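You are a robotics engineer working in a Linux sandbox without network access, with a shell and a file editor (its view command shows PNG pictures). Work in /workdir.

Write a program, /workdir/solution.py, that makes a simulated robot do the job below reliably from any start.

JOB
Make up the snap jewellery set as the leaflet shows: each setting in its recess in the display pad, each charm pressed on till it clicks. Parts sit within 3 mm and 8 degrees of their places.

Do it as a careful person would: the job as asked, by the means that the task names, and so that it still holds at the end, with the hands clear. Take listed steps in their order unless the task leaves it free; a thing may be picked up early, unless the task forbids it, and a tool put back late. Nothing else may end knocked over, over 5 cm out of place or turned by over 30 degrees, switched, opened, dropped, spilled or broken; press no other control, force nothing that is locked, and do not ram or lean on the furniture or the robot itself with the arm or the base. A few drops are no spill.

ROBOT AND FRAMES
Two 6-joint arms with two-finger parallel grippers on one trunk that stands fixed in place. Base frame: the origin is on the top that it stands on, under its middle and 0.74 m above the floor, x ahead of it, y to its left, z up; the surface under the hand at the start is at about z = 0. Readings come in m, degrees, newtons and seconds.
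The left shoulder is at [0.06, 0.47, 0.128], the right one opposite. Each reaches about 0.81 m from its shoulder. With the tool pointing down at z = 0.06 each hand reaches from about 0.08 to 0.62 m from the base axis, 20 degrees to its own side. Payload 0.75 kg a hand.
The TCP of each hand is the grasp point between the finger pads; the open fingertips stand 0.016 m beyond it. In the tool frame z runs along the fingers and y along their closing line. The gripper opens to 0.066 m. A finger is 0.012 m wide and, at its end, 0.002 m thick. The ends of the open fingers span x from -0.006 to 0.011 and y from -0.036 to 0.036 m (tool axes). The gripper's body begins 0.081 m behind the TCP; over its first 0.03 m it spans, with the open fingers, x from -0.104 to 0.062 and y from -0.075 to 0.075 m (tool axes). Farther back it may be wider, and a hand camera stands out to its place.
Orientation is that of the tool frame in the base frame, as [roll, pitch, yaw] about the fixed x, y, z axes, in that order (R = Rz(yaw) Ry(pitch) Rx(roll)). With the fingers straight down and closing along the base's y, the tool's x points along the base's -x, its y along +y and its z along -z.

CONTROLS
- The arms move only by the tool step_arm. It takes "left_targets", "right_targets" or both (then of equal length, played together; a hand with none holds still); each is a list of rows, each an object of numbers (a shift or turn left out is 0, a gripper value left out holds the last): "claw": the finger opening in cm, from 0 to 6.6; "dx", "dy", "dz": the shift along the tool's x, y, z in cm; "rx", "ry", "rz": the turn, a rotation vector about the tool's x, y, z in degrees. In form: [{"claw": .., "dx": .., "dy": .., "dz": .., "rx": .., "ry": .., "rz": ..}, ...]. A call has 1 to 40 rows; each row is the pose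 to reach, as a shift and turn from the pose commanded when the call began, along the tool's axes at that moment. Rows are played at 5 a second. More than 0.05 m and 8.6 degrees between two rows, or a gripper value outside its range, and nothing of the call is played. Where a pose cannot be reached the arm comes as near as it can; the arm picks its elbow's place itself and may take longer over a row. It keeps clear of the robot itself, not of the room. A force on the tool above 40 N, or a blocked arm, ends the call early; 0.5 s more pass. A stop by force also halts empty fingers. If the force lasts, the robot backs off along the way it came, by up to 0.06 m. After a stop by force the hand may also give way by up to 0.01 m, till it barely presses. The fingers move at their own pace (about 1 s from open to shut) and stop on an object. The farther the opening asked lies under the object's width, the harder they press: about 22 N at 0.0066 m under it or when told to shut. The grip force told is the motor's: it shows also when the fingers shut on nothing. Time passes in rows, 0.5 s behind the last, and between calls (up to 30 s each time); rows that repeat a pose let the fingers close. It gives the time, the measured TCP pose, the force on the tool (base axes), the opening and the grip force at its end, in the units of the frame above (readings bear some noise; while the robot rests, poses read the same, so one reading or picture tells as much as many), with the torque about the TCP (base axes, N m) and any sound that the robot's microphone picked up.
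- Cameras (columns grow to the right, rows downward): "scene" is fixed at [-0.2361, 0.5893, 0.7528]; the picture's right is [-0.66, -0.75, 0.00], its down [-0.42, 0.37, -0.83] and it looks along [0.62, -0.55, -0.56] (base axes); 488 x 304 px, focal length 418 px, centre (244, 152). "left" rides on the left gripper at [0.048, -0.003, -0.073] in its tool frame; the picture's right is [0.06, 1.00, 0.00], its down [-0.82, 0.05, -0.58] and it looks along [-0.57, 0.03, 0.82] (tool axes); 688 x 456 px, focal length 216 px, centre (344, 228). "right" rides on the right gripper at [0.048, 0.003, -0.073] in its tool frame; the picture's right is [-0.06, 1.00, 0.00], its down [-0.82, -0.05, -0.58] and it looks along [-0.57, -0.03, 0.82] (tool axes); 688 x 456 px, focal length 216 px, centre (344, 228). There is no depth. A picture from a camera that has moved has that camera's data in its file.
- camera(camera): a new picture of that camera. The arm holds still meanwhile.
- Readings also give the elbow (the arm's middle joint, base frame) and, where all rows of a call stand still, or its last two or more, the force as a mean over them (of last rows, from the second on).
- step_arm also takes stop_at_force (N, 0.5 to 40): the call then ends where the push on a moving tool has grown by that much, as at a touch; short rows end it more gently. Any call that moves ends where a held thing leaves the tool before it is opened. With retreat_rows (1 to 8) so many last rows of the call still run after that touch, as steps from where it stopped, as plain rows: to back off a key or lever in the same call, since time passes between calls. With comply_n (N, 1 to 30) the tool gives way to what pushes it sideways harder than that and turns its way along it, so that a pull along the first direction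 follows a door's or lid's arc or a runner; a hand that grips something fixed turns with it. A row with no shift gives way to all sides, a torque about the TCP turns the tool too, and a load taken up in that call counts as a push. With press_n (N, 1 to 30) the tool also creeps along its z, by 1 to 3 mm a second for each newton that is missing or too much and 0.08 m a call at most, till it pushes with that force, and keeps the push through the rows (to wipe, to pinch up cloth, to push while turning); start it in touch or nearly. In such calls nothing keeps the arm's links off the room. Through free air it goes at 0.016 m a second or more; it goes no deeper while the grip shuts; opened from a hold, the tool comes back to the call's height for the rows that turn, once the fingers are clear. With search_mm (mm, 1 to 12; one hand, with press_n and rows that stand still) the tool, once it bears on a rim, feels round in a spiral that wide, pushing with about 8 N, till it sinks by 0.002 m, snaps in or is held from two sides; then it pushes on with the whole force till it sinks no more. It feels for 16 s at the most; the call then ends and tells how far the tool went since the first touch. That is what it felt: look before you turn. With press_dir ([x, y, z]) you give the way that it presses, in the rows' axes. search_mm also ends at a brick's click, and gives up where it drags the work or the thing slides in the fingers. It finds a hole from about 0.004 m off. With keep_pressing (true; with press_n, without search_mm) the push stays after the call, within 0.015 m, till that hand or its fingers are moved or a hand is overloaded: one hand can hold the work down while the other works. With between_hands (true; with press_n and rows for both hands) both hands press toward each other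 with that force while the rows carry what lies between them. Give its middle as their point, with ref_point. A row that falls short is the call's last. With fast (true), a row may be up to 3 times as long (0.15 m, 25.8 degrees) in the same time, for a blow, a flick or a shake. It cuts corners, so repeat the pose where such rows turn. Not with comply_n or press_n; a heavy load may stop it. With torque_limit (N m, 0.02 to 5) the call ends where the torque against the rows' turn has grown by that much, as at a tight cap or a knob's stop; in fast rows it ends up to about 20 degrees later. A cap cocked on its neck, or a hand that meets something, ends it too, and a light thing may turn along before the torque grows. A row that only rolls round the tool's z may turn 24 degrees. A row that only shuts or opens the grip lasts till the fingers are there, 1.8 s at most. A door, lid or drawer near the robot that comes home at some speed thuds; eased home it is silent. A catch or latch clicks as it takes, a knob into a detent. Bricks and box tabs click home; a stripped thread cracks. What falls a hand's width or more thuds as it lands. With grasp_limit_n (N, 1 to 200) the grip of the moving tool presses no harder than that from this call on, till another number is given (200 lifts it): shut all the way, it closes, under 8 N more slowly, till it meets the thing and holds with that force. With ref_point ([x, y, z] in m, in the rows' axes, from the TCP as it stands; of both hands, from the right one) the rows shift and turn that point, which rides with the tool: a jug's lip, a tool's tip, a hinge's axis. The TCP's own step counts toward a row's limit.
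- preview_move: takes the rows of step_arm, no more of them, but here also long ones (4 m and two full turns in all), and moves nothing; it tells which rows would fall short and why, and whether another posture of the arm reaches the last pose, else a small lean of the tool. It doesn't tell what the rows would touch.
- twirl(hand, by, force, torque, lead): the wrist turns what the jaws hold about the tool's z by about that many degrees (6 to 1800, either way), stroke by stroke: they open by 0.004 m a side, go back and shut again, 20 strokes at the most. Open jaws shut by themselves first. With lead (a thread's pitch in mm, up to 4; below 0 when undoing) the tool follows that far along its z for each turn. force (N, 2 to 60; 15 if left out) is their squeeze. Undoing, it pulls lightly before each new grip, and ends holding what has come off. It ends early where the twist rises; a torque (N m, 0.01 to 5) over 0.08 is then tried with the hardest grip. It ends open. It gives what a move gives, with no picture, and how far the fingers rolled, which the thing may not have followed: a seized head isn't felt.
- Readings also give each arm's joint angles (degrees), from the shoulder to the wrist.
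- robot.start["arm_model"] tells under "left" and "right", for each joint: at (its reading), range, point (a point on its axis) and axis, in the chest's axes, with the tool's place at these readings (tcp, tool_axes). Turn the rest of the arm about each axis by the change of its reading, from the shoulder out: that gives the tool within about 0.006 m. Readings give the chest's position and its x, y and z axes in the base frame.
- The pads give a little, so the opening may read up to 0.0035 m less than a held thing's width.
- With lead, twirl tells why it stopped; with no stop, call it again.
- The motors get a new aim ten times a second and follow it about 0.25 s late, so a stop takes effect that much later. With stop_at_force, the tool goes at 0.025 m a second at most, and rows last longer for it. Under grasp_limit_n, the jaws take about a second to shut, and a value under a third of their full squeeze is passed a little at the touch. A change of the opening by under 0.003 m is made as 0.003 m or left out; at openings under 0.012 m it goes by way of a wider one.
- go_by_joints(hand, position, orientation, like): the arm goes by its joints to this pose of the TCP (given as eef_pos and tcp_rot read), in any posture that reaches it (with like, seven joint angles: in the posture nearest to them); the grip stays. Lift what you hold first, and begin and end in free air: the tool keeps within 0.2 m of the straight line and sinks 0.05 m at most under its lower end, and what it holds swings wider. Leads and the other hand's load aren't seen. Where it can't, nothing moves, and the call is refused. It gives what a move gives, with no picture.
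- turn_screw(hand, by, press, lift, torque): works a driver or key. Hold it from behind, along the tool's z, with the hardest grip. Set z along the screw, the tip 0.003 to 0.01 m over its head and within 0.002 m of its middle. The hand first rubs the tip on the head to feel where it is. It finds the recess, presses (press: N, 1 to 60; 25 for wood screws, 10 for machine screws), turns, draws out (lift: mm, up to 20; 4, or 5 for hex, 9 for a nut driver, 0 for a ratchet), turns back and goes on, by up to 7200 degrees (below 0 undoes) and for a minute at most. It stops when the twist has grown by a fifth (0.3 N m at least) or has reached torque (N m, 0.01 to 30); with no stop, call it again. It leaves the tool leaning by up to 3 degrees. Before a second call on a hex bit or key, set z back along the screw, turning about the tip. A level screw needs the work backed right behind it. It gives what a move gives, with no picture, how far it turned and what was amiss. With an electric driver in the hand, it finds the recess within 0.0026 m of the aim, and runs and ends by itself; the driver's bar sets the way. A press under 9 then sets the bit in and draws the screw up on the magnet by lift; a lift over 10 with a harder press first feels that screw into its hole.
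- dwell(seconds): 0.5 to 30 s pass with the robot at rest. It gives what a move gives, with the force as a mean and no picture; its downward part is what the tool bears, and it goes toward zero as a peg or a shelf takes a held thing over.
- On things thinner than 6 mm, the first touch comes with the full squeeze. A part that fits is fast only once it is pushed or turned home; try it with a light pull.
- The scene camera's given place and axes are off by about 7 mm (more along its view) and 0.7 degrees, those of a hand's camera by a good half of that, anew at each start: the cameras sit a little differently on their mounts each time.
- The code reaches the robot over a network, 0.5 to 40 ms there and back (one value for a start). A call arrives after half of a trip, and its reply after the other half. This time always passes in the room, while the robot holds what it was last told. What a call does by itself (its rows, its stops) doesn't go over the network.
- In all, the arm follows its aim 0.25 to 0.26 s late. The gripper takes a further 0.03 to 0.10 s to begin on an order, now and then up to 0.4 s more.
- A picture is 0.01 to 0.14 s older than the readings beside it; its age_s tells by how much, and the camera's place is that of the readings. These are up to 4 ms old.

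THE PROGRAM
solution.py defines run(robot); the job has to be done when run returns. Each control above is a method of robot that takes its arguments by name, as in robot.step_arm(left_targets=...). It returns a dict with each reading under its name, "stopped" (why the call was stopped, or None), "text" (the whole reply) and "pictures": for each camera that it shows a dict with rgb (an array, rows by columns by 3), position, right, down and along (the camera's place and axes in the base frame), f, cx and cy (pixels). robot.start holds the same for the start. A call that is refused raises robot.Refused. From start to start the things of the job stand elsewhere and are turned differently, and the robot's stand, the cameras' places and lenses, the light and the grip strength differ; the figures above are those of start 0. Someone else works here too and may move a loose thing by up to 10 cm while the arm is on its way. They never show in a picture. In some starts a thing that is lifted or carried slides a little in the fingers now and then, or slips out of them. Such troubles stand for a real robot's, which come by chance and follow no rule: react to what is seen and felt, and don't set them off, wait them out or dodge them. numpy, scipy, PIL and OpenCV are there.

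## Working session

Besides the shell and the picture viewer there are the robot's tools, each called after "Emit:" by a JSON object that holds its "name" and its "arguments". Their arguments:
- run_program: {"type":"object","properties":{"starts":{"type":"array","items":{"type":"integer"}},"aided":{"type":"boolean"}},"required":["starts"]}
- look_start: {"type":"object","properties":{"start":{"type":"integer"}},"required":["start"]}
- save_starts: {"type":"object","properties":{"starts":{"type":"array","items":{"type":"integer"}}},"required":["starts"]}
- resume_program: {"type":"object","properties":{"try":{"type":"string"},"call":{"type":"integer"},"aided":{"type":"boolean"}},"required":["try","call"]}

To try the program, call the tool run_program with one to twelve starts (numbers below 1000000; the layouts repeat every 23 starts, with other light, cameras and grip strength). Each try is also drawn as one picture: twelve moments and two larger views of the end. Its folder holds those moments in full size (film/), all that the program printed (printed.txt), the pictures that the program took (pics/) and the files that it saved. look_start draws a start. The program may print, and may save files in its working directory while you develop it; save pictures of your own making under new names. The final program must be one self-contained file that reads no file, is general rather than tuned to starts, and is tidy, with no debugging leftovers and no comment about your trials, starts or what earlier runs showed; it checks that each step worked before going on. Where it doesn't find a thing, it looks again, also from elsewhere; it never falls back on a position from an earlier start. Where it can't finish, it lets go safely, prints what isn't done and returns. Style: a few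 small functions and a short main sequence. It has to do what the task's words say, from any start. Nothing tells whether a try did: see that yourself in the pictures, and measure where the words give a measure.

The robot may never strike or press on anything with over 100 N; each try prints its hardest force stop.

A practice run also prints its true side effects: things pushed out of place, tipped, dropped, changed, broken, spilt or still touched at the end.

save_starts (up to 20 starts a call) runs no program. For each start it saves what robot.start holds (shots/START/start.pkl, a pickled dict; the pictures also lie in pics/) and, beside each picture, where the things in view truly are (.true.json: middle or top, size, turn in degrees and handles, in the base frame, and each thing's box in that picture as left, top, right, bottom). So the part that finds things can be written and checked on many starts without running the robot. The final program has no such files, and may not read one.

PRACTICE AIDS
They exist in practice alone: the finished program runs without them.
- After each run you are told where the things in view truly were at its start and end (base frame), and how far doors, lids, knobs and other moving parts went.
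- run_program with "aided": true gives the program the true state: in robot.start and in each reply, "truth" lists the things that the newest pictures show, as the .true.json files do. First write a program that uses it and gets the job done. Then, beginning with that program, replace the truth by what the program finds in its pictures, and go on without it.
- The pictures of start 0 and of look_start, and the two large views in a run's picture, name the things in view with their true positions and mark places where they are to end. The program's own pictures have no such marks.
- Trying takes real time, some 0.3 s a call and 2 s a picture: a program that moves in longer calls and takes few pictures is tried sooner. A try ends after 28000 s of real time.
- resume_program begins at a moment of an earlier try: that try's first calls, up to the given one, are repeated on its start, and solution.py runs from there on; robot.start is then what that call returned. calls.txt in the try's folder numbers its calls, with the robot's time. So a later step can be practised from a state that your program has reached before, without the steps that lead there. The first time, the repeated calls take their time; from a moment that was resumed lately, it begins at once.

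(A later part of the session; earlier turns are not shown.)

Emit:
{"name": "run_program", "arguments": {"starts": [0,1,2,3,4,5], "aided": true}}

```text
start 0: the program ran to its end; ended at 756 s after 473 calls; force stops 0; side effects: sj charm8 is still touched; picture: runs/015_start0/film.png
truly, at the start (base frame, m): hair slide middle [0.479, 0.023, 0.006], turned -94.0 degrees; long pendant middle [0.382, 0.059, 0.006], turned -93.0 degrees; heart brooch middle [0.308, -0.022, 0.006], turned -88.0 degrees; drop earring middle [0.237, 0.069, 0.006], turned -23.0 degrees; drop earring middle [0.296, 0.052, 0.006], turned 165.0 degrees; pink snap charm middle [0.207, -0.259, 0.006], turned -89.0 degrees; white snap charm middle [0.096, -0.333, 0.006], turned 21.0 degrees; blue snap charm middle [0.412, -0.377, 0.006], turned 175.0 degrees; pink snap charm middle [0.564, -0.446, 0.006], turned -162.0 degrees; green snap charm middle [0.496, -0.373, 0.006], turned 27.0 degrees; white snap charm middle [0.195, -0.537, 0.006], turned 66.0 degrees; pink snap charm middle [0.25, -0.049, 0.006], turned 146.0 degrees; blue snap charm middle [0.222, -0.429, 0.006], turned 148.0 degrees; green snap charm middle [0.184, -0.165, 0.006], turned -11.0 degrees; white snap charm middle [0.355, -0.543, 0.006], turned -116.0 degrees; yellow snap charm middle [0.313, -0.487, 0.006], turned -149.0 degrees
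truly, at the end (base frame, m): hair slide middle [0.427, -0.225, 0.021], turned -90.0 degrees; long pendant middle [0.353, -0.189, 0.021], turned -90.0 degrees; heart brooch middle [0.411, -0.117, 0.021], turned -90.0 degrees; drop earring middle [0.335, -0.252, 0.021], turned -89.0 degrees; drop earring middle [0.336, -0.128, 0.021], turned -90.0 degrees; pink snap charm middle [0.427, -0.18, 0.029], turned -104.0 degrees; white snap charm middle [0.427, -0.206, 0.029], turned 36.0 degrees; blue snap charm middle [0.427, -0.232, 0.029], turned -111.0 degrees; pink snap charm middle [0.375, -0.189, 0.029], turned -28.0 degrees; white snap charm middle [0.195, -0.537, 0.006], turned 66.0 degrees; pink snap charm middle [0.427, -0.258, 0.029], turned 161.0 degrees; blue snap charm middle [0.222, -0.429, 0.006], turned 148.0 degrees; green snap charm middle [0.257, -0.168, 0.006], turned -101.0 degrees; white snap charm middle [0.349, -0.189, 0.029], turned -87.0 degrees; yellow snap charm middle [0.252, -0.384, 0.006], turned -77.0 degrees; display pad middle [0.375, -0.188, 0.009], turned -90.0 degrees
188 !!! earring: it rests on the rim of its recess
385 !!! green: it slipped in the fingers
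406 !!! green: it does not show between the fingers
422 !!! green: it does not show between the fingers
441 !!! green: it does not show between the fingers
457 !!! green: it does not show between the fingers
473 !!! green: it does not show between the fingers
473 !!! END the green part could not be fitted
real 1144 cpu 80 calls 583

start 1: the program ran to its end; ended at 410 s after 253 calls; force stops 0; side effects: sj earring0 is still touched; picture: runs/015_start1/film.png
truly, at the start (base frame, m): hair slide middle [0.41, 0.018, 0.006], turned -95.0 degrees; long pendant middle [0.167, -0.184, 0.006], turned -70.0 degrees; heart brooch middle [0.305, 0.036, 0.006], turned -165.0 degrees; drop earring middle [0.147, 0.076, 0.006], turned -123.0 degrees; drop earring middle [0.292, -0.42, 0.006], turned -104.0 degrees; pink snap charm middle [0.152, -0.32, 0.006], turned -154.0 degrees; white snap charm middle [0.399, -0.457, 0.006], turned -90.0 degrees; blue snap charm middle [0.256, -0.201, 0.006], turned 172.0 degrees; pink snap charm middle [0.248, -0.508, 0.006], turned -135.0 degrees; green snap charm middle [0.269, -0.343, 0.006], turned -102.0 degrees; white snap charm middle [0.478, -0.378, 0.006], turned 166.0 degrees; pink snap charm middle [0.559, -0.445, 0.006], turned 17.0 degrees; blue snap charm middle [0.223, -0.303, 0.006], turned -23.0 degrees; green snap charm middle [0.361, -0.5, 0.006], turned 140.0 degrees; white snap charm middle [0.504, -0.43, 0.006], turned 155.0 degrees; yellow snap charm middle [0.204, -0.371, 0.006], turned 64.0 degrees
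truly, at the end (base frame, m): hair slide middle [0.428, -0.226, 0.021], turned -90.0 degrees; long pendant middle [0.353, -0.19, 0.021], turned -90.0 degrees; heart brooch middle [0.411, -0.118, 0.021], turned -90.0 degrees; drop earring middle [0.336, -0.254, 0.022], turned -89.0 degrees; drop earring middle [0.336, -0.128, 0.021], turned -90.0 degrees; pink snap charm middle [0.152, -0.32, 0.006], turned -154.0 degrees; white snap charm middle [0.399, -0.457, 0.006], turned -90.0 degrees; blue snap charm middle [0.256, -0.201, 0.006], turned 172.0 degrees; green snap charm middle [0.269, -0.343, 0.006], turned -102.0 degrees; blue snap charm middle [0.223, -0.303, 0.006], turned -23.0 degrees; yellow snap charm middle [0.204, -0.371, 0.006], turned 64.0 degrees; display pad middle [0.376, -0.188, 0.009], turned -90.0 degrees; moulding base plate middle [0.375, 0.374, 0.033], turned -90.0 degrees; jewellery set leaflet middle [0.639, -0.188, 0.133], turned -90.0 degrees; mould box leaflet middle [0.639, 0.374, 0.133], turned -90.0 degrees; corner post middle [0.438, 0.239, 0.022], turned -90.0 degrees
177 !!! earring: it rests on the rim of its recess
189 !!! earring: the fingers did not close on it
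205 !!! earring: the fingers did not close on it
222 !!! earring: the fingers did not close on it
237 !!! earring: the fingers did not close on it
253 !!! earring: the fingers did not close on it
253 !!! END the earring part could not be fitted
real 623 cpu 54 calls 316

start 2: the program ran to its end; ended at 955 s after 607 calls; force stops 0; side effects: none; picture: runs/015_start2/film.png
truly, at the start (base frame, m): hair slide middle [0.532, 0.068, 0.006], turned -177.0 degrees; long pendant middle [0.142, -0.077, 0.006], turned -2.0 degrees; heart brooch middle [0.393, 0.014, 0.006], turned -145.0 degrees; drop earring middle [0.477, 0.157, 0.006], turned 3.0 degrees; drop earring middle [0.503, -0.238, 0.006], turned -22.0 degrees; pink snap charm middle [0.236, -0.261, 0.006], turned -91.0 degrees; white snap charm middle [0.353, -0.352, 0.006], turned 50.0 degrees; blue snap charm middle [0.441, -0.336, 0.006], turned -165.0 degrees; pink snap charm middle [0.495, -0.095, 0.006], turned -9.0 degrees; green snap charm middle [0.256, -0.025, 0.006], turned -102.0 degrees; white snap charm middle [0.451, -0.454, 0.006], turned 174.0 degrees; pink snap charm middle [0.298, -0.36, 0.006], turned -57.0 degrees; blue snap charm middle [0.511, -0.543, 0.006], turned 66.0 degrees; green snap charm middle [0.478, -0.363, 0.006], turned 96.0 degrees; white snap charm middle [0.251, -0.115, 0.006], turned -154.0 degrees; yellow snap charm middle [0.173, -0.233, 0.006], turned 80.0 degrees
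truly, at the end (base frame, m): hair slide middle [0.427, -0.226, 0.021], turned -90.0 degrees; long pendant middle [0.353, -0.19, 0.021], turned -90.0 degrees; heart brooch middle [0.412, -0.117, 0.021], turned -91.0 degrees; drop earring middle [0.336, -0.251, 0.021], turned -88.0 degrees; drop earring middle [0.336, -0.127, 0.021], turned -93.0 degrees; pink snap charm middle [0.428, -0.259, 0.029], turned -60.0 degrees; white snap charm middle [0.349, -0.19, 0.029], turned 34.0 degrees; blue snap charm middle [0.427, -0.233, 0.029], turned -179.0 degrees; pink snap charm middle [0.427, -0.181, 0.029], turned 7.0 degrees; green snap charm middle [0.323, -0.19, 0.029], turned -163.0 degrees; white snap charm middle [0.401, -0.116, 0.029], turned 173.0 degrees; pink snap charm middle [0.375, -0.19, 0.029], turned -41.0 degrees; blue snap charm middle [0.426, -0.102, 0.029], turned 125.0 degrees; green snap charm middle [0.426, -0.131, 0.029], turned 155.0 degrees; white snap charm middle [0.427, -0.207, 0.029], turned -124.0 degrees; yellow snap charm middle [0.33, -0.127, 0.029], turned 64.0 degrees
188 !!! earring: the fingers did not close on it
244 !!! earring: it rests on the rim of its recess
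257 !!! earring: the fingers did not close on it
607 ALL DONE
real 1455 cpu 84 calls 714

start 3: the program ran to its end; ended at 732 s after 439 calls; force stops 0; side effects: snap leaflet is still touched; picture: runs/015_start3/film.png
truly, at the start (base frame, m): hair slide middle [0.222, -0.027, 0.006], turned 177.0 degrees; long pendant middle [0.404, 0.07, 0.006], turned -86.0 degrees; heart brooch middle [0.363, 0.003, 0.006], turned -90.0 degrees; drop earring middle [0.221, 0.066, 0.006], turned -175.0 degrees; drop earring middle [0.317, 0.07, 0.006], turned -85.0 degrees; pink snap charm middle [0.236, -0.247, 0.006], turned 5.0 degrees; white snap charm middle [0.563, -0.443, 0.006], turned -141.0 degrees; blue snap charm middle [0.357, -0.348, 0.006], turned 81.0 degrees; pink snap charm middle [0.391, -0.502, 0.006], turned 146.0 degrees; green snap charm middle [0.177, -0.238, 0.006], turned -85.0 degrees; white snap charm middle [0.318, -0.381, 0.006], turned -126.0 degrees; pink snap charm middle [0.472, -0.347, 0.006], turned -164.0 degrees; blue snap charm middle [0.213, -0.172, 0.006], turned -20.0 degrees; green snap charm middle [0.233, -0.375, 0.006], turned 79.0 degrees; white snap charm middle [0.318, -0.463, 0.006], turned 45.0 degrees; yellow snap charm middle [0.172, -0.352, 0.006], turned 44.0 degrees
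truly, at the end (base frame, m): hair slide middle [0.428, -0.226, 0.021], turned -90.0 degrees; long pendant middle [0.353, -0.19, 0.021], turned -90.0 degrees; heart brooch middle [0.411, -0.118, 0.021], turned -91.0 degrees; drop earring middle [0.337, -0.252, 0.021], turned -90.0 degrees; drop earring middle [0.336, -0.127, 0.021], turned -90.0 degrees; pink snap charm middle [0.428, -0.181, 0.029], turned -10.0 degrees; white snap charm middle [0.349, -0.19, 0.029], turned -36.0 degrees; blue snap charm middle [0.428, -0.233, 0.029], turned 156.0 degrees; pink snap charm middle [0.375, -0.19, 0.029], turned -153.0 degrees; green snap charm middle [0.323, -0.191, 0.029], turned -145.0 degrees; white snap charm middle [0.318, -0.381, 0.006], turned -126.0 degrees; pink snap charm middle [0.427, -0.259, 0.029], turned -90.0 degrees; blue snap charm middle [0.425, -0.104, 0.029], turned -36.0 degrees; green snap charm middle [0.425, -0.133, 0.029], turned 125.0 degrees; white snap charm middle [0.428, -0.207, 0.029], turned 119.0 degrees; yellow snap charm middle [0.172, -0.352, 0.006], turned 44.0 degrees
101 !!! pendant: it is no longer there
220 !!! white: it is no longer there
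391 !!! white: it is no longer there
400 !!! white: it is no longer there
409 !!! white: it is no longer there
419 !!! white: it is no longer there
429 !!! white: it is no longer there
439 !!! white: it is no longer there
439 !!! END the white part could not be fitted
real 1125 cpu 100 calls 548

start 4: the program ran to its end; ended at 778 s after 511 calls; force stops 0; side effects: none; picture: runs/015_start4/film.png
truly, at the start (base frame, m): hair slide middle [0.404, 0.003, 0.006], turned 95.0 degrees; long pendant middle [0.223, -0.009, 0.006], turned 26.0 degrees; heart brooch middle [0.317, 0.024, 0.006], turned 95.0 degrees; drop earring middle [0.056, -0.195, 0.006], turned 89.0 degrees; drop earring middle [0.185, -0.402, 0.006], turned 104.0 degrees; pink snap charm middle [0.119, -0.099, 0.006], turned 75.0 degrees; white snap charm middle [0.107, -0.306, 0.006], turned 79.0 degrees; blue snap charm middle [0.122, -0.213, 0.006], turned -123.0 degrees; pink snap charm middle [0.279, -0.476, 0.006], turned 69.0 degrees; green snap charm middle [0.36, -0.393, 0.006], turned -94.0 degrees; white snap charm middle [0.231, -0.34, 0.006], turned -88.0 degrees; pink snap charm middle [0.395, -0.293, 0.006], turned -70.0 degrees; blue snap charm middle [0.42, -0.223, 0.006], turned -5.0 degrees; green snap charm middle [0.176, -0.45, 0.006], turned 0.0 degrees; white snap charm middle [0.283, -0.371, 0.006], turned -97.0 degrees; yellow snap charm middle [0.374, -0.351, 0.006], turned 10.0 degrees
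truly, at the end (base frame, m): hair slide middle [0.327, -0.227, 0.021], turned -90.0 degrees; long pendant middle [0.252, -0.19, 0.021], turned -89.0 degrees; heart brooch middle [0.311, -0.119, 0.021], turned -90.0 degrees; drop earring middle [0.236, -0.129, 0.021], turned -90.0 degrees; drop earring middle [0.236, -0.253, 0.021], turned -88.0 degrees; pink snap charm middle [0.327, -0.26, 0.029], turned 90.0 degrees; white snap charm middle [0.3, -0.119, 0.029], turned -176.0 degrees; blue snap charm middle [0.325, -0.104, 0.029], turned -137.0 degrees; pink snap charm middle [0.274, -0.19, 0.029], turned 131.0 degrees; green snap charm middle [0.222, -0.19, 0.029], turned -80.0 degrees; white snap charm middle [0.327, -0.208, 0.029], turned -58.0 degrees; pink snap charm middle [0.327, -0.182, 0.029], turned -56.0 degrees; blue snap charm middle [0.327, -0.234, 0.029], turned -95.0 degrees; green snap charm middle [0.325, -0.133, 0.029], turned 59.0 degrees; white snap charm middle [0.248, -0.19, 0.029], turned -127.0 degrees; yellow snap charm middle [0.229, -0.253, 0.029], turned 53.0 degrees
158 !!! earring: it was not found
207 !!! earring: it rests on the rim of its recess
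511 ALL DONE
real 1268 cpu 84 calls 626

start 5: the program ran to its end; ended at 485 s after 301 calls; force stops 0; side effects: sj earring1 is still touched; picture: runs/015_start5/film.png
truly, at the start (base frame, m): hair slide middle [0.491, 0.028, 0.006], turned -102.0 degrees; long pendant middle [0.382, -0.006, 0.006], turned 175.0 degrees; heart brooch middle [0.233, -0.114, 0.006], turned -121.0 degrees; drop earring middle [0.188, -0.019, 0.006], turned 70.0 degrees; drop earring middle [0.32, 0.011, 0.006], turned 113.0 degrees; pink snap charm middle [0.347, -0.539, 0.006], turned 153.0 degrees; white snap charm middle [0.186, -0.346, 0.006], turned -85.0 degrees; blue snap charm middle [0.272, -0.545, 0.006], turned -153.0 degrees; pink snap charm middle [0.28, -0.381, 0.006], turned -170.0 degrees; green snap charm middle [0.377, -0.382, 0.006], turned -82.0 degrees; white snap charm middle [0.219, -0.281, 0.006], turned -130.0 degrees; pink snap charm middle [0.353, -0.42, 0.006], turned 127.0 degrees; blue snap charm middle [0.539, -0.445, 0.006], turned 165.0 degrees; green snap charm middle [0.387, -0.468, 0.006], turned 59.0 degrees; white snap charm middle [0.488, -0.163, 0.006], turned -2.0 degrees; yellow snap charm middle [0.197, -0.215, 0.006], turned 138.0 degrees
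truly, at the end (base frame, m): hair slide middle [0.427, -0.227, 0.021], turned -90.0 degrees; long pendant middle [0.353, -0.191, 0.021], turned -90.0 degrees; heart brooch middle [0.411, -0.118, 0.021], turned -90.0 degrees; drop earring middle [0.188, -0.019, 0.006], turned 70.0 degrees; drop earring middle [0.335, -0.128, 0.021], turned -89.0 degrees; white snap charm middle [0.186, -0.346, 0.006], turned -85.0 degrees; white snap charm middle [0.219, -0.281, 0.006], turned -130.0 degrees; blue snap charm middle [0.539, -0.445, 0.006], turned 165.0 degrees; white snap charm middle [0.488, -0.163, 0.006], turned -2.0 degrees; yellow snap charm middle [0.197, -0.215, 0.006], turned 138.0 degrees; display pad middle [0.375, -0.189, 0.009], turned -90.0 degrees; moulding base plate middle [0.375, 0.374, 0.033], turned -90.0 degrees; corner post middle [0.438, 0.129, 0.022], turned 0.0 degrees; short wall middle [0.32, 0.159, 0.024], turned -90.0 degrees; long wall middle [0.35, 0.159, 0.024], turned -90.0 degrees; wall rack middle [0.335, 0.159, 0.008], turned -90.0 degrees
72 !!! slide: the move was stopped: stopped in row 6 (right hand): the held thing left the tool; the commanded pose is now the measured one
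106 !!! pendant: the fingers did not close on it
146 !!! pendant: it rests on the rim of its recess
229 !!! earring: it rests on the rim of its recess
241 !!! earring: the fingers did not close on it
256 !!! earring: the fingers did not close on it
271 !!! earring: the fingers did not close on it
286 !!! earring: the fingers did not close on it
301 !!! earring: the fingers did not close on it
301 !!! END the earring part could not be fitted
real 710 cpu 69 calls 379
```

```bash
cd /workdir && ls runs/015_start0; cat > stat.sh <<'EOF'
#!/bin/bash
# seat statistics
for d in runs/$1_*; do echo "== $d"; awk '/slide (right|left)|pendant (right|left)|heart (right|left)|earring (right|left)/{if(l)print l; l=$1" "$2" "$3" "$4" "$5} /pink (right|left)/{exit} / above| down| wiggled| seated| held| grip|!!!/{$1=""; l=l" |"$0} END{print l}' $d/detail.txt | sed 's/  */ /g;s/\[ /[/g'; done
EOF
chmod +x stat.sh; ./stat.sh 015 | cut -c1-330
```

```text
calls.txt
detail.txt
film
film.png
log.pkl
pics
printed.txt
solution.py
== runs/015_start0
[43] slide right False 22 | grip -1.4 [-1.8 0. -0.4] | held [0.2 0. -0.1] [-0. -0.2 -0. ]
[60] slide right True 0 | grip -1.3 [2.2 -0.1 0.4] | held [-0.8 -0. 0.7] [-0. 0.1 -0. ] | above [0.8 -0.6 0. ] roll -52 | down [0.8 -0.5 0.1] 2.0 | wiggled [0.4 -0.9 -0.3] 5.0 | seated 0.6 [-0.2 -0.4 -0.1] 0.0 [-0.3 0.1 0.3]
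[86] pendant left False 0 | grip -0.9 [1.3 -0. 1.2] | held [-0.2 0. 0.7] [0. 0.7 0. ]
[119] pendant right True 0 | grip -0.9 [-0.8 0.1 -1.2] | held [0. -0. 0.4] [-0. 0.8 -0. ] | above [-0.2 -0. 0. ] roll -131 | down [-0.2 -0.3 1.7] 6.2 | wiggled [1.7 -0. 0.4] 2.6 | seated 0.4 [0.3 -0. -0.1] 0.3 [-1.4 -0.1 -0.3]
[141] heart right True 0 | grip -1.3 [0.4 0.4 -0.8] | held [0. 0. -0.1] [-0. 0.4 0. ] | above [-0.1 -0.1 0. ] roll -99 | down [0.1 -0.4 1.1] 3.9 | wiggled [0.7 -0.4 0.6] 4.2 | seated 0.9 [-0.8 0.2 0.8] 1.1 [0.2 0.5 -0.3]
[163] earring right True 7 | grip -1.2 [-2. -0. -3.4] | held [0.6 0. -0.6] [0. 1.6 -0. ] | above [0.3 0.1 -0. ] roll -129 | down [0.8 0.2 3.8] 9.1 | wiggled [1.2 0.7 3.9] 7.2 | wiggled [1.3 1.2 3.9] 6.5 | wiggled [2. 1.9 3.7] 7.1 | seated 2.4 [-0.8 1.5 2.3] 4.1 [6.9 1.9 -2.3] | !!! earring: it rests on the rim of its recess
[194] earring right True 0 | grip -1.2 [-0.3 -0.1 -0.4] | held [-0.1 -0. 0.1] [0. -0.2 -0. ] | above [-0.3 -0.1 0. ] roll 55 | down [-0.2 -0.3 1. ] 4.0 | wiggled [-0.1 0.2 0.8] 4.6 | wiggled [0. 0. 0.5] 4.5 | seated 0.6 [0.5 0. 0.3] 0.5 [-0.6 -0.2 -0.5]
[216] earring right True 0 | grip -1.2 [0.5 -0.2 0.3] | held [0.1 -0. 0.5] [0. 1.8 -0. ] | above [-0.3 0.2 0. ] roll -158 | down [0.4 0.4 1.8] 9.3 | wiggled [1.4 -0. 0.1] 6.2 | seated 1.1 [-0.9 -0.2 0.7] 1.1 [-1.1 0.9 0.8]
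== runs/015_start1
[43] slide right True 14 | grip -1.3 [-2.5 -0. -2.3] | held [-0. -0. 0.8] [-0. 0.1 -0. ] | above [0.7 -0.9 -0.2] roll -65 | down [0.3 -0.7 1.7] 6.9 | wiggled [0.4 -0.1 1.7] 9.0 | wiggled [0.9 0.2 1.5] 9.3 | wiggled [0.9 0.1 1.6] 8.3 | seated 0.5 [0.1 -0.4 0.6] 1.5 [-0.9 -0.8 0.2]
[74] pendant right True 0 | grip -0.9 [-0.4 0. 0.3] | held [0.2 0. -1.2] [-0. -0.1 0. ] | above [0.1 0.4 -0. ] roll 48 | down [-0.1 0.2 0.5] 4.8 | wiggled [-0.1 0.1 0.5] 4.6 | seated 0.5 [-0.1 0.3 0.3] 0.4 [-0.4 -0. -0.4]
[93] heart right True 0 | grip -1.0 [-1.7 -0.3 -1.7] | held [0.2 0. -0.4] [-0. 0.5 0. ] | above [-0.1 0.4 0. ] roll -164 | down [0.1 0.9 3.2] 5.1 | wiggled [0.5 -1. 1.5] 4.8 | wiggled [0.5 -1. 1.6] 6.3 | wiggled [0.2 -0.2 1.7] 5.7 | seated 1.3 [-0.9 0.2 1.9] 3.4 [-0.7 -2.8 -0.7]
[122] earring right True 0 | grip -1.4 [-0.6 -0.1 0.2] | held [0.6 0. -1.5] [0. 0.1 0. ] | above [0.6 0.5 -0. ] roll 55 | down [1.2 0.7 2.3] 6.0 | wiggled [0.1 0.4 1.1] 6.1 | wiggled [-0.4 0.7 0.6] 2.9 | seated 0.4 [0.3 0. 1.6] 1.8 [-0.7 -0.3 -0.2]
[149] earring right True 0 | grip -1.4 [0.3 0. -0.2] | held [1.3 0. -1.7] [-0. 4.3 -0. ] | above [0.6 -0.5 -0. ] roll -138 | down [0.5 -0.7 2.1] 9.3 | wiggled [0.7 0. 2.2] 7.5 | wiggled [1. 0.1 2.2] 9.4 | wiggled [0.8 0. 2.2] 9.1 | seated 0.4 [-0.2 -0.4 2.9] 3.3 [-1.8 0.3 -0.3] | !!! earring: it rests on the rim of its recess
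[183] earring right True 0 | !!! earring: the fingers did not close on it
[198] earring right True 0 | !!! earring: the fingers did not close on it
[214] earring right True 0 | !!! earring: the fingers did not close on it
[231] earring right True 0 | !!! earring: the fingers did not close on it
[246] earring right True 0 | !!! earring: the fingers did not close on it | !!! END the earring part could not be fitted
== runs/015_start2
[45] slide left False 14 | grip -1.1 [-0.5 0. -1.9] | held [-0.1 0. 0.1] [0. -0.1 -0. ]
[83] slide right True 0 | grip -1.1 [0.9 0. 0.4] | held [0.1 0. -0. ] [0. 0.4 -0. ] | above [0.1 -0. -0. ] roll 122 | down [0.4 0.3 0.7] 4.0 | wiggled [0.5 0.5 0.1] 3.2 | seated 1.0 [-0.3 -0.7 -0.1] 0.1 [-0.9 0. -0.4]
[110] pendant right True 0 | grip -0.7 [-0.8 -0.2 -0.7] | held [-0.1 0. -0.2] [-0. -0.2 -0. ] | above [0.4 0.3 -0. ] roll 41 | down [0.4 -0.3 0.9] 4.5 | wiggled [0.5 0. 0.6] 5.4 | seated 0.7 [0.1 -0.2 0.1] 0.2 [-0.3 0.1 0.6]
[136] heart right True 7 | grip -1.1 [-0.7 -0.7 -0.6] | held [0.1 0. -0.4] [-0. -1. -0.] | above [-0.4 0.1 0.1] roll 71 | down [-0.3 0.5 0.7] 3.1 | wiggled [-0.5 1.2 0.9] 3.8 | wiggled [-0.2 1.2 0.9] 3.9 | wiggled [-0.3 1.2 0.9] 7.3 | seated 0.9 [-0.3 0.7 1.5] 1.8 [0.6 -0.5 -0.3]
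[160] earring right True 0 | grip -1.0 [-0.6 -0.1 -0.8] | held [0.3 0. -0.5] [-0. 0.4 -0. ] | above [0. 0.2 -0. ] roll 72 | down [-0.1 0.4 1.1] 6.1 | wiggled [-0. 0.7 0.9] 6.4 | wiggled [-0.2 0.8 0.9] 4.6 | wiggled [-0.2 0.8 0.9] 8.4 | seated 0.5 [0.2 0.3 1. ] 1.2 [-0.7 -0.4 -0.6]
[181] earring left False 0 | !!! earring: the fingers did not close on it
[198] earring left False 7 | grip -1.4 [0.3 -0. -2. ] | held [0. -0. -0.4] [0. -0.4 -0. ]
[216] earring right True 0 | grip -1.4 [-3.3 0. -2.7] | held [0.1 0. -0.2] [0. -0.4 -0. ] | above [-0. -0.2 -0. ] roll 35 | down [0.2 0.5 2.4] 8.4 | wiggled [0.9 0.6 2.6] 9.5 | wiggled [1. 0.6 2.5] 11.0 | wiggled [1.1 0.5 2.5] 8.8 | seated 0.6 [0.5 -0.3 2.3] 2.9 [-1.4 -1.6 -0.2] | !!! earring: it rests on the rim of its recess
[250] earring right True 0 | !!! earring: the fingers did not close on it
[266] earring right True 0 | grip -1.5 [1.1 -0.1 -1.3] | held [-0.9 -0.1 0.9] [-0. -2.5 0. ] | above [-0.1 -0. 0. ] roll 36 | down [-0.3 0.2 1.2] 6.2 | wiggled [0.2 0.5 0.9] 6.3 | wiggled [-0.3 0.6 0.8] 5.5 | wiggled [-0.6 0.8 0.9] 10.2 | seated 0.7 [-0.5 0. 1.6] 1.8 [-0.6 0.5 0.6]
== runs/015_start3
[43] slide right True 0 | grip -1.2 [1.6 0. -1.2] | held [-0.6 -0.1 1. ] [-0. -0.6 0. ] | above [0.2 0. -0. ] roll -60 | down [-0.3 -0.5 -0.2] 4.2 | wiggled [0.7 -0.1 -0.2] 3.8 | seated 0.8 [0.4 0. -0.6] -0.4 [0.5 -0.1 -0.4]
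[66] pendant left False 0 | grip -1.1 [0.1 -0.1 0.8] | held [0. 0. 0.3] [0. -0.4 -0. ]
[98] pendant right True 0 | !!! pendant: it is no longer there
[107] pendant right True 0 | grip -0.9 [-0.2 -0. 0.5] | held [-0.1 -0.1 0.8] [0. 0.5 -0. ] | above [0.1 -0.1 -0. ] roll -142 | down [0.5 0.2 1.2] 6.3 | wiggled [0.1 0.4 0.3] 6.0 | seated 0.7 [0.5 -0.1 -0. ] 0.4 [-1. 0.3 0.5]
[129] heart right True 7 | grip -1.3 [-1.5 0.2 0.3] | held [0.2 -0. 0. ] [-0. 0.9 -0. ] | above [-0. -0.1 -0. ] roll 9 | down [-0.3 -0. 0.6] 4.2 | wiggled [-0.7 -0.1 0.6] 5.5 | seated 0.6 [-0.5 0.2 0.7] 0.7 [-0. 0.1 0.2]
[147] earring right True 14 | grip -1.3 [-1.7 0. -0.3] | held [-0.1 -0. 0.3] [-0. 0. -0.] | above [-0.1 -0.2 -0. ] roll -55 | down [-0.4 -0.7 0.8] 5.4 | wiggled [0. -0.3 0.7] 6.3 | seated 0.8 [0.5 0.3 0.5] 0.6 [0.3 -0.1 -0.9]
[172] earring right True 0 | grip -1.3 [-0. 0.1 -0.3] | held [0. -0. 0.] [0. 0. -0.] | above [-0.1 0. -0. ] roll 124 | down [-0. 0.4 1.3] 6.8 | wiggled [0.3 0.6 1. ] 7.3 | wiggled [0.2 0.5 0.8] 7.0 | wiggled [0.4 0.6 0.7] 8.4 | seated 0.4 [0.4 0. 0.9] 1.2 [0.2 0.9 -0. ]
== runs/015_start4
[43] slide right True 0 | grip -1.1 [-1.6 -0.2 0.3] | held [0.1 -0. 0. ] [0. 0.4 -0. ] | above [0.1 -0.3 -0. ] roll 135 | down [-0.5 -0.5 0.5] 4.4 | wiggled [-0.3 0.4 0.3] 3.8 | seated 1.2 [-0.7 -0.5 0.7] 2.0 [-1.3 -1.2 -0.4]
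[65] pendant right True 0 | grip -0.7 [-1.8 -0.3 0. ] | held [0.1 0. -0.2] [0. -0.1 0. ] | above [-0.9 -1.1 0. ] roll 55 | down [-0.5 -0.8 0.8] 3.0 | wiggled [-0.7 -0.5 0.3] 4.1 | seated 0.9 [-0.6 -0.5 -0.2] -0.1 [-0.2 -0.1 -0.2]
[92] heart right True 0 | grip -1.1 [-1.7 -0.5 -1.1] | held [-0.2 -0. 0.2] [-0. -0.2 0. ] | above [0.1 0.3 0. ] roll 87 | down [0.3 -0.5 1.7] 5.0 | wiggled [0.3 0.3 1.8] 7.6 | wiggled [-0.3 1. -0. ] 3.4 | seated 0.9 [0. 0.7 0.9] 1.2 [0.2 0.6 -0.4]
[117] earring right True 0 | grip -1.5 [0.5 -0.3 0.1] | held [0.7 0. -0.8] [-0. 3. -0.] | above [0.1 -0. -0. ] roll -118 | down [-0.3 -0.3 0.5] 3.4 | wiggled [-0.2 0. 0.3] 5.8 | seated 1.3 [-0.2 -1.2 0.7] 1.2 [-1.8 0.4 0.2] | !!! earring: it was not found
[186] earring right True 14 | grip -1.5 [-0.6 -0.2 -0.2] | held [0.4 0. -1.4] [-0. 0.7 0. ] | above [0.1 0.2 0. ] roll -104 | down [-0. -0.2 0.8] 9.5 | wiggled [0.6 0.3 0.8] 7.1 | wiggled [0.5 0.7 0.8] 7.0 | wiggled [0.8 0.3 0.9] 9.2 | seated 1.3 [-0.4 -1. 3.1] 5.0 [-5.7 4.1 0.2] | !!! earring: it rests on the rim of its recess
[213] earring right True 0 | grip -1.5 [0.5 -0.4 0.8] | held [-0.4 -0. 1. ] [0. 2.2 -0. ] | above [0. 0.1 0. ] roll 54 | down [-0.9 -0.5 0.4] 6.9 | wiggled [-0.7 -0.7 0.3] 7.4 | seated 1.2 [-0.3 -1. 1.8] 2.7 [-2.6 2.2 -0.4]
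== runs/015_start5
[43] slide right False 30 | grip -1.4 [-3.4 0.1 -0.1] | held [-0.3 -0. 1.5] [0. -0.1 -0. ]
[61] slide right True 0 | grip -1.3 [-1.2 -0.2 0.5] | !!! slide: the move was stopped: stopped in row 6 (right hand): the held thing left the tool; the commanded pose is now the measured one
[79] slide right True 0 | grip -1.3 [-1.4 -0.2 0.2] | held [-0. 0. -0.] [-0. 0. -0.] | above [-0. 0.2 -0. ] roll -59 | down [-0.7 0. -0. ] 1.7 | wiggled [-0.8 0.1 -0.4] 3.2 | seated 0.6 [-0.2 -0.5 -0. ] 0.4 [-0.8 -0.3 0.1]
[98] pendant right True 7 | !!! pendant: the fingers did not close on it
[115] pendant right True 14 | grip -1.3 [-2.6 -0.2 -3.1] | held [0.2 -0. 0.4] [0. 0.6 -0. ] | above [1. 0.4 -0.2] roll -148 | down [1.8 0.6 3.4] 9.9 | wiggled [1.7 0.5 3.4] 10.6 | wiggled [2.5 1.4 2.7] 6.4 | wiggled [1. 1.4 2.8] 10.0 | seated 4.9 [1.3 3.1 3.2] 5.0 [7. -0.6 2.1] | !!! pendant: it rests on the rim of its recess
[152] pendant right True 0 | grip -0.9 [0.8 0.4 1.5] | held [-0.1 0. -0.1] [0. -0.8 -0. ] | above [0.6 -0.1 0. ] roll 39 | down [1.1 0.5 1.8] 4.5 | wiggled [0.3 0.9 1.1] 7.4 | wiggled [0.5 0.7 0.3] 6.3 | seated 0.8 [0.7 -0. 0.6] 0.8 [-0.5 0.1 -0.2]
[179] heart right True 0 | grip -1.3 [0.7 0.6 0.3] | held [0.4 0. -0.7] [-0. 0.2 0. ] | above [1.1 1.5 0. ] roll 7 | down [1.4 1.7 2.9] 6.5 | wiggled [2.1 2.3 2.2] 5.0 | wiggled [1.2 2.3 1.6] 4.2 | wiggled [-0.3 1.4 0.3] 4.4 | seated 0.5 [-0.1 0.4 1.8] 2.0 [0.4 0.2 0. ]
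[208] earring right True 0 | grip -1.6 [-0.8 -0.1 0.7] | held [1.3 0.1 -2.8] [0. 1.4 -0. ] | above [0. 0.2 0. ] roll 48 | down [0.7 1.3 4.4] 10.2 | wiggled [0.6 0.3 3.4] 8.2 | wiggled [0.5 0.3 3.2] 9.3 | wiggled [0.3 -0. 2.1] 7.1 | seated 1.9 [1.8 -0.1 2.5] 4.0 [1.5 -4. -0.4] | !!! earring: it rests on the rim of its recess
[235] earring right True 0 | !!! earring: the fingers did not close on it
[250] earring right True 0 | !!! earring: the fingers did not close on it
[265] earring right True 0 | !!! earring: the fingers did not close on it
[280] earring right True 0 | !!! earring: the fingers did not close on it
[295] earring right True 0 | !!! earring: the fingers did not close on it | !!! END the earring part could not be fitted
```

```bash
cd /workdir; ls; ls src runs | tail -40; wc -l src/*.py; cat build.sh; cat src/a_base.py src/b_arm.py
```

```text
al.py
ba0.pkl
build.sh
cams.py
core.py
core_old.py
data.pkl
dev.py
e1.pkl
e1.py
e2.pkl
e2.py
e3.py
e4.pkl
e4.py
e5.py
e6.py
e7.py
e8.py
f1.py
f2.py
f3.py
fing.pkl
fing2.pkl
fitpad.py
fitshape.py
fric.py
lay.py
m1.py
m2.py
m3.py
mkdata.py
mont.py
pics
runs
shots
solution.py
src
src_old
start0
stat.sh
t1.py
t10.py
t11.py
t12.py
t13.py
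t14.py
t15.py
t16.py
t17.py
t18.py
t19.py
t2.py
t20.py
t21.py
t22.py
t23.py
t24.py
t25.py
t26.py
t27.py
t28.py
t29.py
t3.py
t30.py
t31.py
t4.py
t5.py
t6.py
t7.py
t8.py
t9.py
tools.py
v
x_common.py
x_fine.py
x_phys.py
x_survey.py
x_tips.py
008_start0
008_start11
008_start4
009_start0
010_start0
011_start0
011_start23
011_start46
012_start1
012_start2
012_start3
012_start5
012_start6
012_start8
013_start0
013_start1
013_start3
014_start2
014_start5
014_start6
014_start8
015_start0
015_start1
015_start2
015_start3
015_start4
015_start5

src:
a_base.py
b_arm.py
c_view.py
d_pad.py
dev.py
e_room.py
f_find.py
g_bench.py
h_move.py
i_pick.py
j_job.py
   86 src/a_base.py
  211 src/b_arm.py
  103 src/c_view.py
  153 src/d_pad.py
   36 src/dev.py
   59 src/e_room.py
  129 src/f_find.py
  104 src/g_bench.py
  124 src/h_move.py
  148 src/i_pick.py
  181 src/j_job.py
 1334 total
#!/bin/bash
cd /workdir; cat src/[a-z]_*.py > core.py; cat core.py $1 src/dev.py > solution.py; python -c "import solution"
"""Make up the snap jewellery set: five settings into the display pad, twelve charms on top."""
import copy
import itertools
from collections import Counter, namedtuple

import cv2
import numpy as np
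from scipy.ndimage import gaussian_filter1d
from scipy.spatial.transform import Rotation

MM = 0.001
DEG = np.pi / 180


class Mishap(Exception):
    """A step did not work out, so the part has to be found and tried again."""


# ---------------------------------------------------------------- geometry

def frame(shift=(0, 0, 0), turn=(0, 0, 0)):
    """A 4x4 pose from a shift and a rotation vector."""
    pose = np.eye(4)
    pose[:3, :3] = cv2.Rodrigues(np.array(turn, float))[0]
    pose[:3, 3] = shift
    return pose


def flat(x, y, z=0.0, yaw=0.0):
    return frame((x, y, z), (0, 0, yaw))


def from_axes(position, axes):
    pose = frame(position)
    pose[:3, :3] = Rotation.from_matrix(np.transpose(axes)).as_matrix()
    return pose


def inverse(pose):
    return np.linalg.inv(pose)


def apply(pose, points):
    return np.asarray(points) @ pose[:3, :3].T + pose[:3, 3]


def turn_of(pose):
    return Rotation.from_matrix(pose[:3, :3]).as_rotvec()


def yaw_of(pose):
    return np.arctan2(pose[1, 0], pose[0, 0])


def wrap(angle):
    return (angle + np.pi) % (2 * np.pi) - np.pi


def norm(vectors):
    return np.linalg.norm(vectors, axis=-1)


def raised(pose, height):
    return frame((0, 0, height)) @ pose


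def level(pose, height):
    return flat(pose[0, 3], pose[1, 3], height, yaw_of(pose))


def tool_pose(point, heading, lean=0.0, side=0.0):
    """Fingers down at a point, the camera facing `heading`, the fingers leant toward it."""
    return flat(*point, heading) @ frame(turn=(side, 0, 0)) @ frame(turn=(0, np.pi - lean, 0))


def robust_fit(residuals, x, spread, scale):
    """Least squares that discounts residuals above `scale`, with a prior of `spread` about zero."""
    for _ in range(4):
        r = residuals(x)
        slopes = np.stack([residuals(x + 1e-6 * unit) - r for unit in np.eye(len(x))]) / 1e-6
        weighted = slopes / (1 + (r / scale) ** 2)
        x = x - np.linalg.solve(weighted @ slopes.T + np.diag(spread ** -2.0),
                                weighted @ r + x / spread ** 2)
    return x


# ---------------------------------------------------------------- the arms

JOINTS = [0, 1, 3, 4, 5, 6]
OPEN = 0.066
PADS = np.array([3, 0, 16.9]) * MM  # the middle of the fingertips' ends, in the tool frame
STIFFNESS = np.array([1, 2, 1.5, 1, 1, 1])  # of the joints, relative to each other
# How far joint zeros (6), camera mount (shift, turn) and arm base (shift, turn) may be off.
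ERROR_SPREAD = np.r_[[2 * DEG] * 6, 2 * MM, 2 * MM, 8 * MM, [0.3 * DEG] * 3,
                     0.03, 0.03, 0.01, [0.5 * DEG] * 3]


class Arm:
    """One arm: its kinematics, its measured errors, and moves that allow for sag and friction."""

    def __init__(self, robot, side):
        self.robot, self.side = robot, side
        start, model = robot.start, robot.start["arm_model"][side]
        chest = from_axes(start["chest position"], start["chest axes"])
        axes = np.array(model["axis"])[JOINTS] @ chest[:3, :3].T
        self.axes = axes / norm(axes)[:, None]
        self.pivots = apply(chest, model["point"])[JOINTS]
        self.home = np.radians(model["at"])[JOINTS]
        self.limits = np.radians(model["range"])[JOINTS]
        self.tool = chest @ from_axes(model["tcp"], model["tool_axes"])
        self.errors, self.calibrated = np.zeros(len(ERROR_SPREAD)), False
        self.q, self.load, self.snapped = self.home, None, False
        self.read(start)
        self.mount = inverse(self.chain(self.q)[0]) @ camera_pose(start["pictures"][side])
        self.aim, self.anchored = self.q - self.softness(self.q)[0], False

    def chain(self, q):
        """The tool's pose and Jacobian at joint readings q, as the robot reckons them."""
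        pose, axes, pivots = np.eye(4), [], []
        for axis, pivot, angle in zip(self.axes, self.pivots, q - self.home):
            axes.append(pose[:3, :3] @ axis)
            pivots.append(apply(pose, pivot))
            step = frame(turn=axis * angle)
            step[:3, 3] = pivot - step[:3, :3] @ pivot
            pose = pose @ step
        pose = pose @ self.tool
        return pose, np.c_[np.cross(axes, pose[:3, 3] - pivots), axes].T

    def unchain(self, goal, q):
        """The joint readings near q that give the pose `goal`, or None."""
        for _ in range(25):
            pose, jacobian = self.chain(q)
            miss = np.r_[goal[:3, 3] - pose[:3, 3], turn_of(goal @ inverse(pose))]
            if norm(miss) < 1e-6:
                return q
            step = np.linalg.solve(jacobian.T @ jacobian + 1e-7 * np.eye(6), jacobian.T @ miss)
            q = q + step * min(1, 0.6 / np.abs(step).max())
        return None

    def base(self):
        return frame(self.errors[12:15], self.errors[15:])

    def tcp(self, q=None):
        """Where the tool truly is at joint readings q."""
        return self.base() @ self.chain((self.q if q is None else q) + self.errors[:6])[0]

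    def eye(self):
        """The camera's true pose in the tool frame."""
        return self.mount @ frame(self.errors[6:9], self.errors[9:12])

    def solve(self, pose, stretch=0.597):
        """The joint readings (elbow up, wrist bent down) that truly give `pose`, or None."""
        goal = inverse(self.base()) @ pose
        wrist = apply(goal, (0, 0, -0.2)) - self.pivots[1]
        if not 0.2 < norm(wrist) < stretch:
            return None
        bearing = np.arctan2(wrist[1], wrist[0])
        roll = wrap(bearing - yaw_of(goal) - np.pi)
        q = self.unchain(goal, np.array([bearing, 0.3, 1.5, 0, 1.3, roll]))
        if q is None:
            return None
        q = q - self.errors[:6]
        inside = (q > self.limits[:, 0] + 4 * DEG) & (q < self.limits[:, 1] - 4 * DEG)
        return q if inside.all() and q[4] > 12 * DEG and abs(q[3]) < 80 * DEG else None

    def read(self, reply):
        pose = frame(reply[self.side + "_eef_pos"])
        pose[:3, :3] = Rotation.from_euler("xyz", reply[self.side + "_tcp_rot"], True).as_matrix()
        rough = np.radians(reply[self.side + "_joint angles"])[JOINTS]
        fine = self.unchain(pose, rough)
        self.q = rough if fine is None else fine
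        self.width = reply[self.side + "_grip_width"]
        self.push = reply[self.side + "_contact_force"][2]
        self.snapped |= any(sound in str(reply.get("heard")) for sound in ("snap", "click"))

    def softness(self, q):
        """How far each joint sags at q, and how far its aim must lead it to make it move."""
        load = norm(apply(self.chain(q)[0], (0, 0, -0.2))[:2] - self.pivots[1, :2])
        return (np.array([0, 2.5 * load - 0.1, 0.5, 0, 0, 0]) * DEG,
                np.array([0.22, 1.35 * load, 0.45, 0.15, 0.13, 0.3]) * DEG)

    def anchor(self):
        """In free air, command the pose that the arm is in, so that its aim is known exactly."""
        self.aim = self.q - self.softness(self.q)[0]
        pose = self.chain(self.aim)[0]
        angles = Rotation.from_matrix(pose[:3, :3]).as_euler("xyz", True)
        self.read(self.robot.go_by_joints(
            hand=self.side, position=pose[:3, 3].tolist(), orientation=angles.tolist(),
            like=np.insert(np.degrees(self.aim), 2, 0).tolist()))
        self.anchored = True

    def rows(self, aims, claw=None):
        origin, rows = inverse(self.chain(self.aim)[0]), []
        for aim in aims:
            step = origin @ self.chain(aim)[0]
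            values = np.r_[step[:3, 3] * 100, np.degrees(turn_of(step))].tolist()
            rows.append(dict(zip(("dx", "dy", "dz", "rx", "ry", "rz"), values)))
            if claw is not None:
                rows[-1]["claw"] = float(min(claw, OPEN) * 100)
        return {self.side + "_targets": rows}

    def play(self, aims, claw=None):
        """Run the motors through a list of joint aims; returns the robot's reply."""
        reply = self.robot.step_arm(**self.rows(aims, claw))
        self.aim = aims[-1]
        self.read(reply)
        if reply["stopped"]:
            self.aim, self.anchored = self.q - self.softness(self.q)[0], False
            raise Mishap("the move was stopped: " + reply["stopped"])
        return reply

    def move(self, *path, claw=None, pace=0.04):
        """Go through postures, at most `pace` metres a row, and come to rest at the last."""
        corners = [self.aim]
        for here, goal in zip((self.q, *path), path):
            sag, lead = self.softness(goal)
            corners.append(goal - sag + lead * np.clip((goal - here) / (0.2 * DEG), -1, 1))
        way = np.vstack([np.linspace(a, b, 6, endpoint=False) for a, b in zip(corners, corners[1:])]
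                        + [corners[-1]])
        poses = [self.chain(q)[0] for q in way]
        steps = [inverse(a) @ b for a, b in zip(poses, poses[1:])]
        time = np.cumsum([0] + [max(norm(s[:3, 3]) / pace, norm(turn_of(s)) / (8 * DEG), 1e-6)
                                for s in steps])
        ticks = np.linspace(0, time[-1], int(time[-1]) + 2)[1:]
        aims = list(np.transpose([np.interp(ticks, time, joint) for joint in way.T]))
        aims += [corners[-1]] * 2
        for first in range(0, len(aims), 40):
            self.play(aims[first:first + 40], claw)

    def grip(self, claw):
        """Let the joints rest where they are, then set the fingers."""
        rest = self.q - self.softness(self.q)[0]
        self.play([rest])
        self.play([rest] * 3, claw)

    def landing(self, point):
        """The posture that brings the TCP to `point` by the shoulder and two wrist joints alone."""
        q, free = self.q.copy(), [1, 3, 4]
        for _ in range(3):
            jacobian = self.base()[:3, :3] @ self.chain(q + self.errors[:6])[1][:3]
            q[free] += np.linalg.solve(jacobian[:, free], point - self.tcp(q)[:3, 3])
        return q

    def line_up(self, pose, height, tolerance, span=0.0, claw=None):
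        """Stand `height` above a pose so that lowering the shoulder alone lands on it.

        The joints stick and slip, so the wrist, whose slips are the shortest, is sent back
        and brought up again until it happens to rest within `tolerance`, which also holds
        for points that lie `span` to the side of the tool.
        """
        above = self.solve(pose)
        if above is None:
            raise Mishap("the place is out of reach")
        above[1] += height / self.chain(above)[1][2, 1]
        self.move(above, claw=claw, pace=0.015)
        sag, lead = self.softness(self.q)
        rest = self.q - sag
        for _ in range(8):
            landing = self.landing(pose[:3, 3])
            miss = (landing - self.q) * (0, 0, 0, 1, 1, 0)
            miss[5] = turn_of(inverse(self.tcp(landing)) @ pose)[2]
            way = np.sign(miss) * (np.abs(miss) * (0, 0, 0, 0.2, 0.2, span) > tolerance)
            if not way.any():
                break
            rest[3:] = (self.q + miss * np.abs(way))[3:]
            aim = rest + way * lead
            back = aim - way * np.maximum(np.abs(miss), 1.0 * DEG)
            self.play([back, back, aim, aim])

    def lower(self, point, push=0.0):
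        """Lower the shoulder till the TCP is at `point`, aiming `push` metres deeper still."""
        sag, lead = self.softness(self.q)
        aim = self.q - sag
        aim[1] += self.landing(point - (0, 0, push))[1] - self.q[1] + lead[1]
        return self.play(list(np.linspace(self.q - sag, aim, 6)[1:]) + [aim] * 2)

    def press(self, depth):
        """Aim `depth` deeper, sharing it among the joints so that the push stays vertical."""
        jacobian = self.chain(self.q)[1]
        give = jacobian[2] / STIFFNESS
        aim = self.aim - give * depth / (jacobian[2] @ give)
        return self.play([(self.aim + aim) / 2, aim, aim, aim])

    def wiggle(self, radius):
        """Keep up the push and feel round in a circle with the wrist."""
        angles = np.linspace(0, 2.25 * np.pi, 10)
        circle = np.outer(np.cos(angles), np.eye(6)[3]) + np.outer(np.sin(angles), np.eye(6)[4])
        circle[:, 5] = 0.5 * np.sin(2 * angles)
        return self.play(list(self.aim + circle * radius / 0.2) + [self.aim] * 2)

    def look(self):
        picture = self.robot.camera(camera=self.side)["pictures"][self.side]
        fine = self.unchain(camera_pose(picture) @ inverse(self.mount), self.q)
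        self.q = self.q if fine is None else fine
        return View(self, picture)
```

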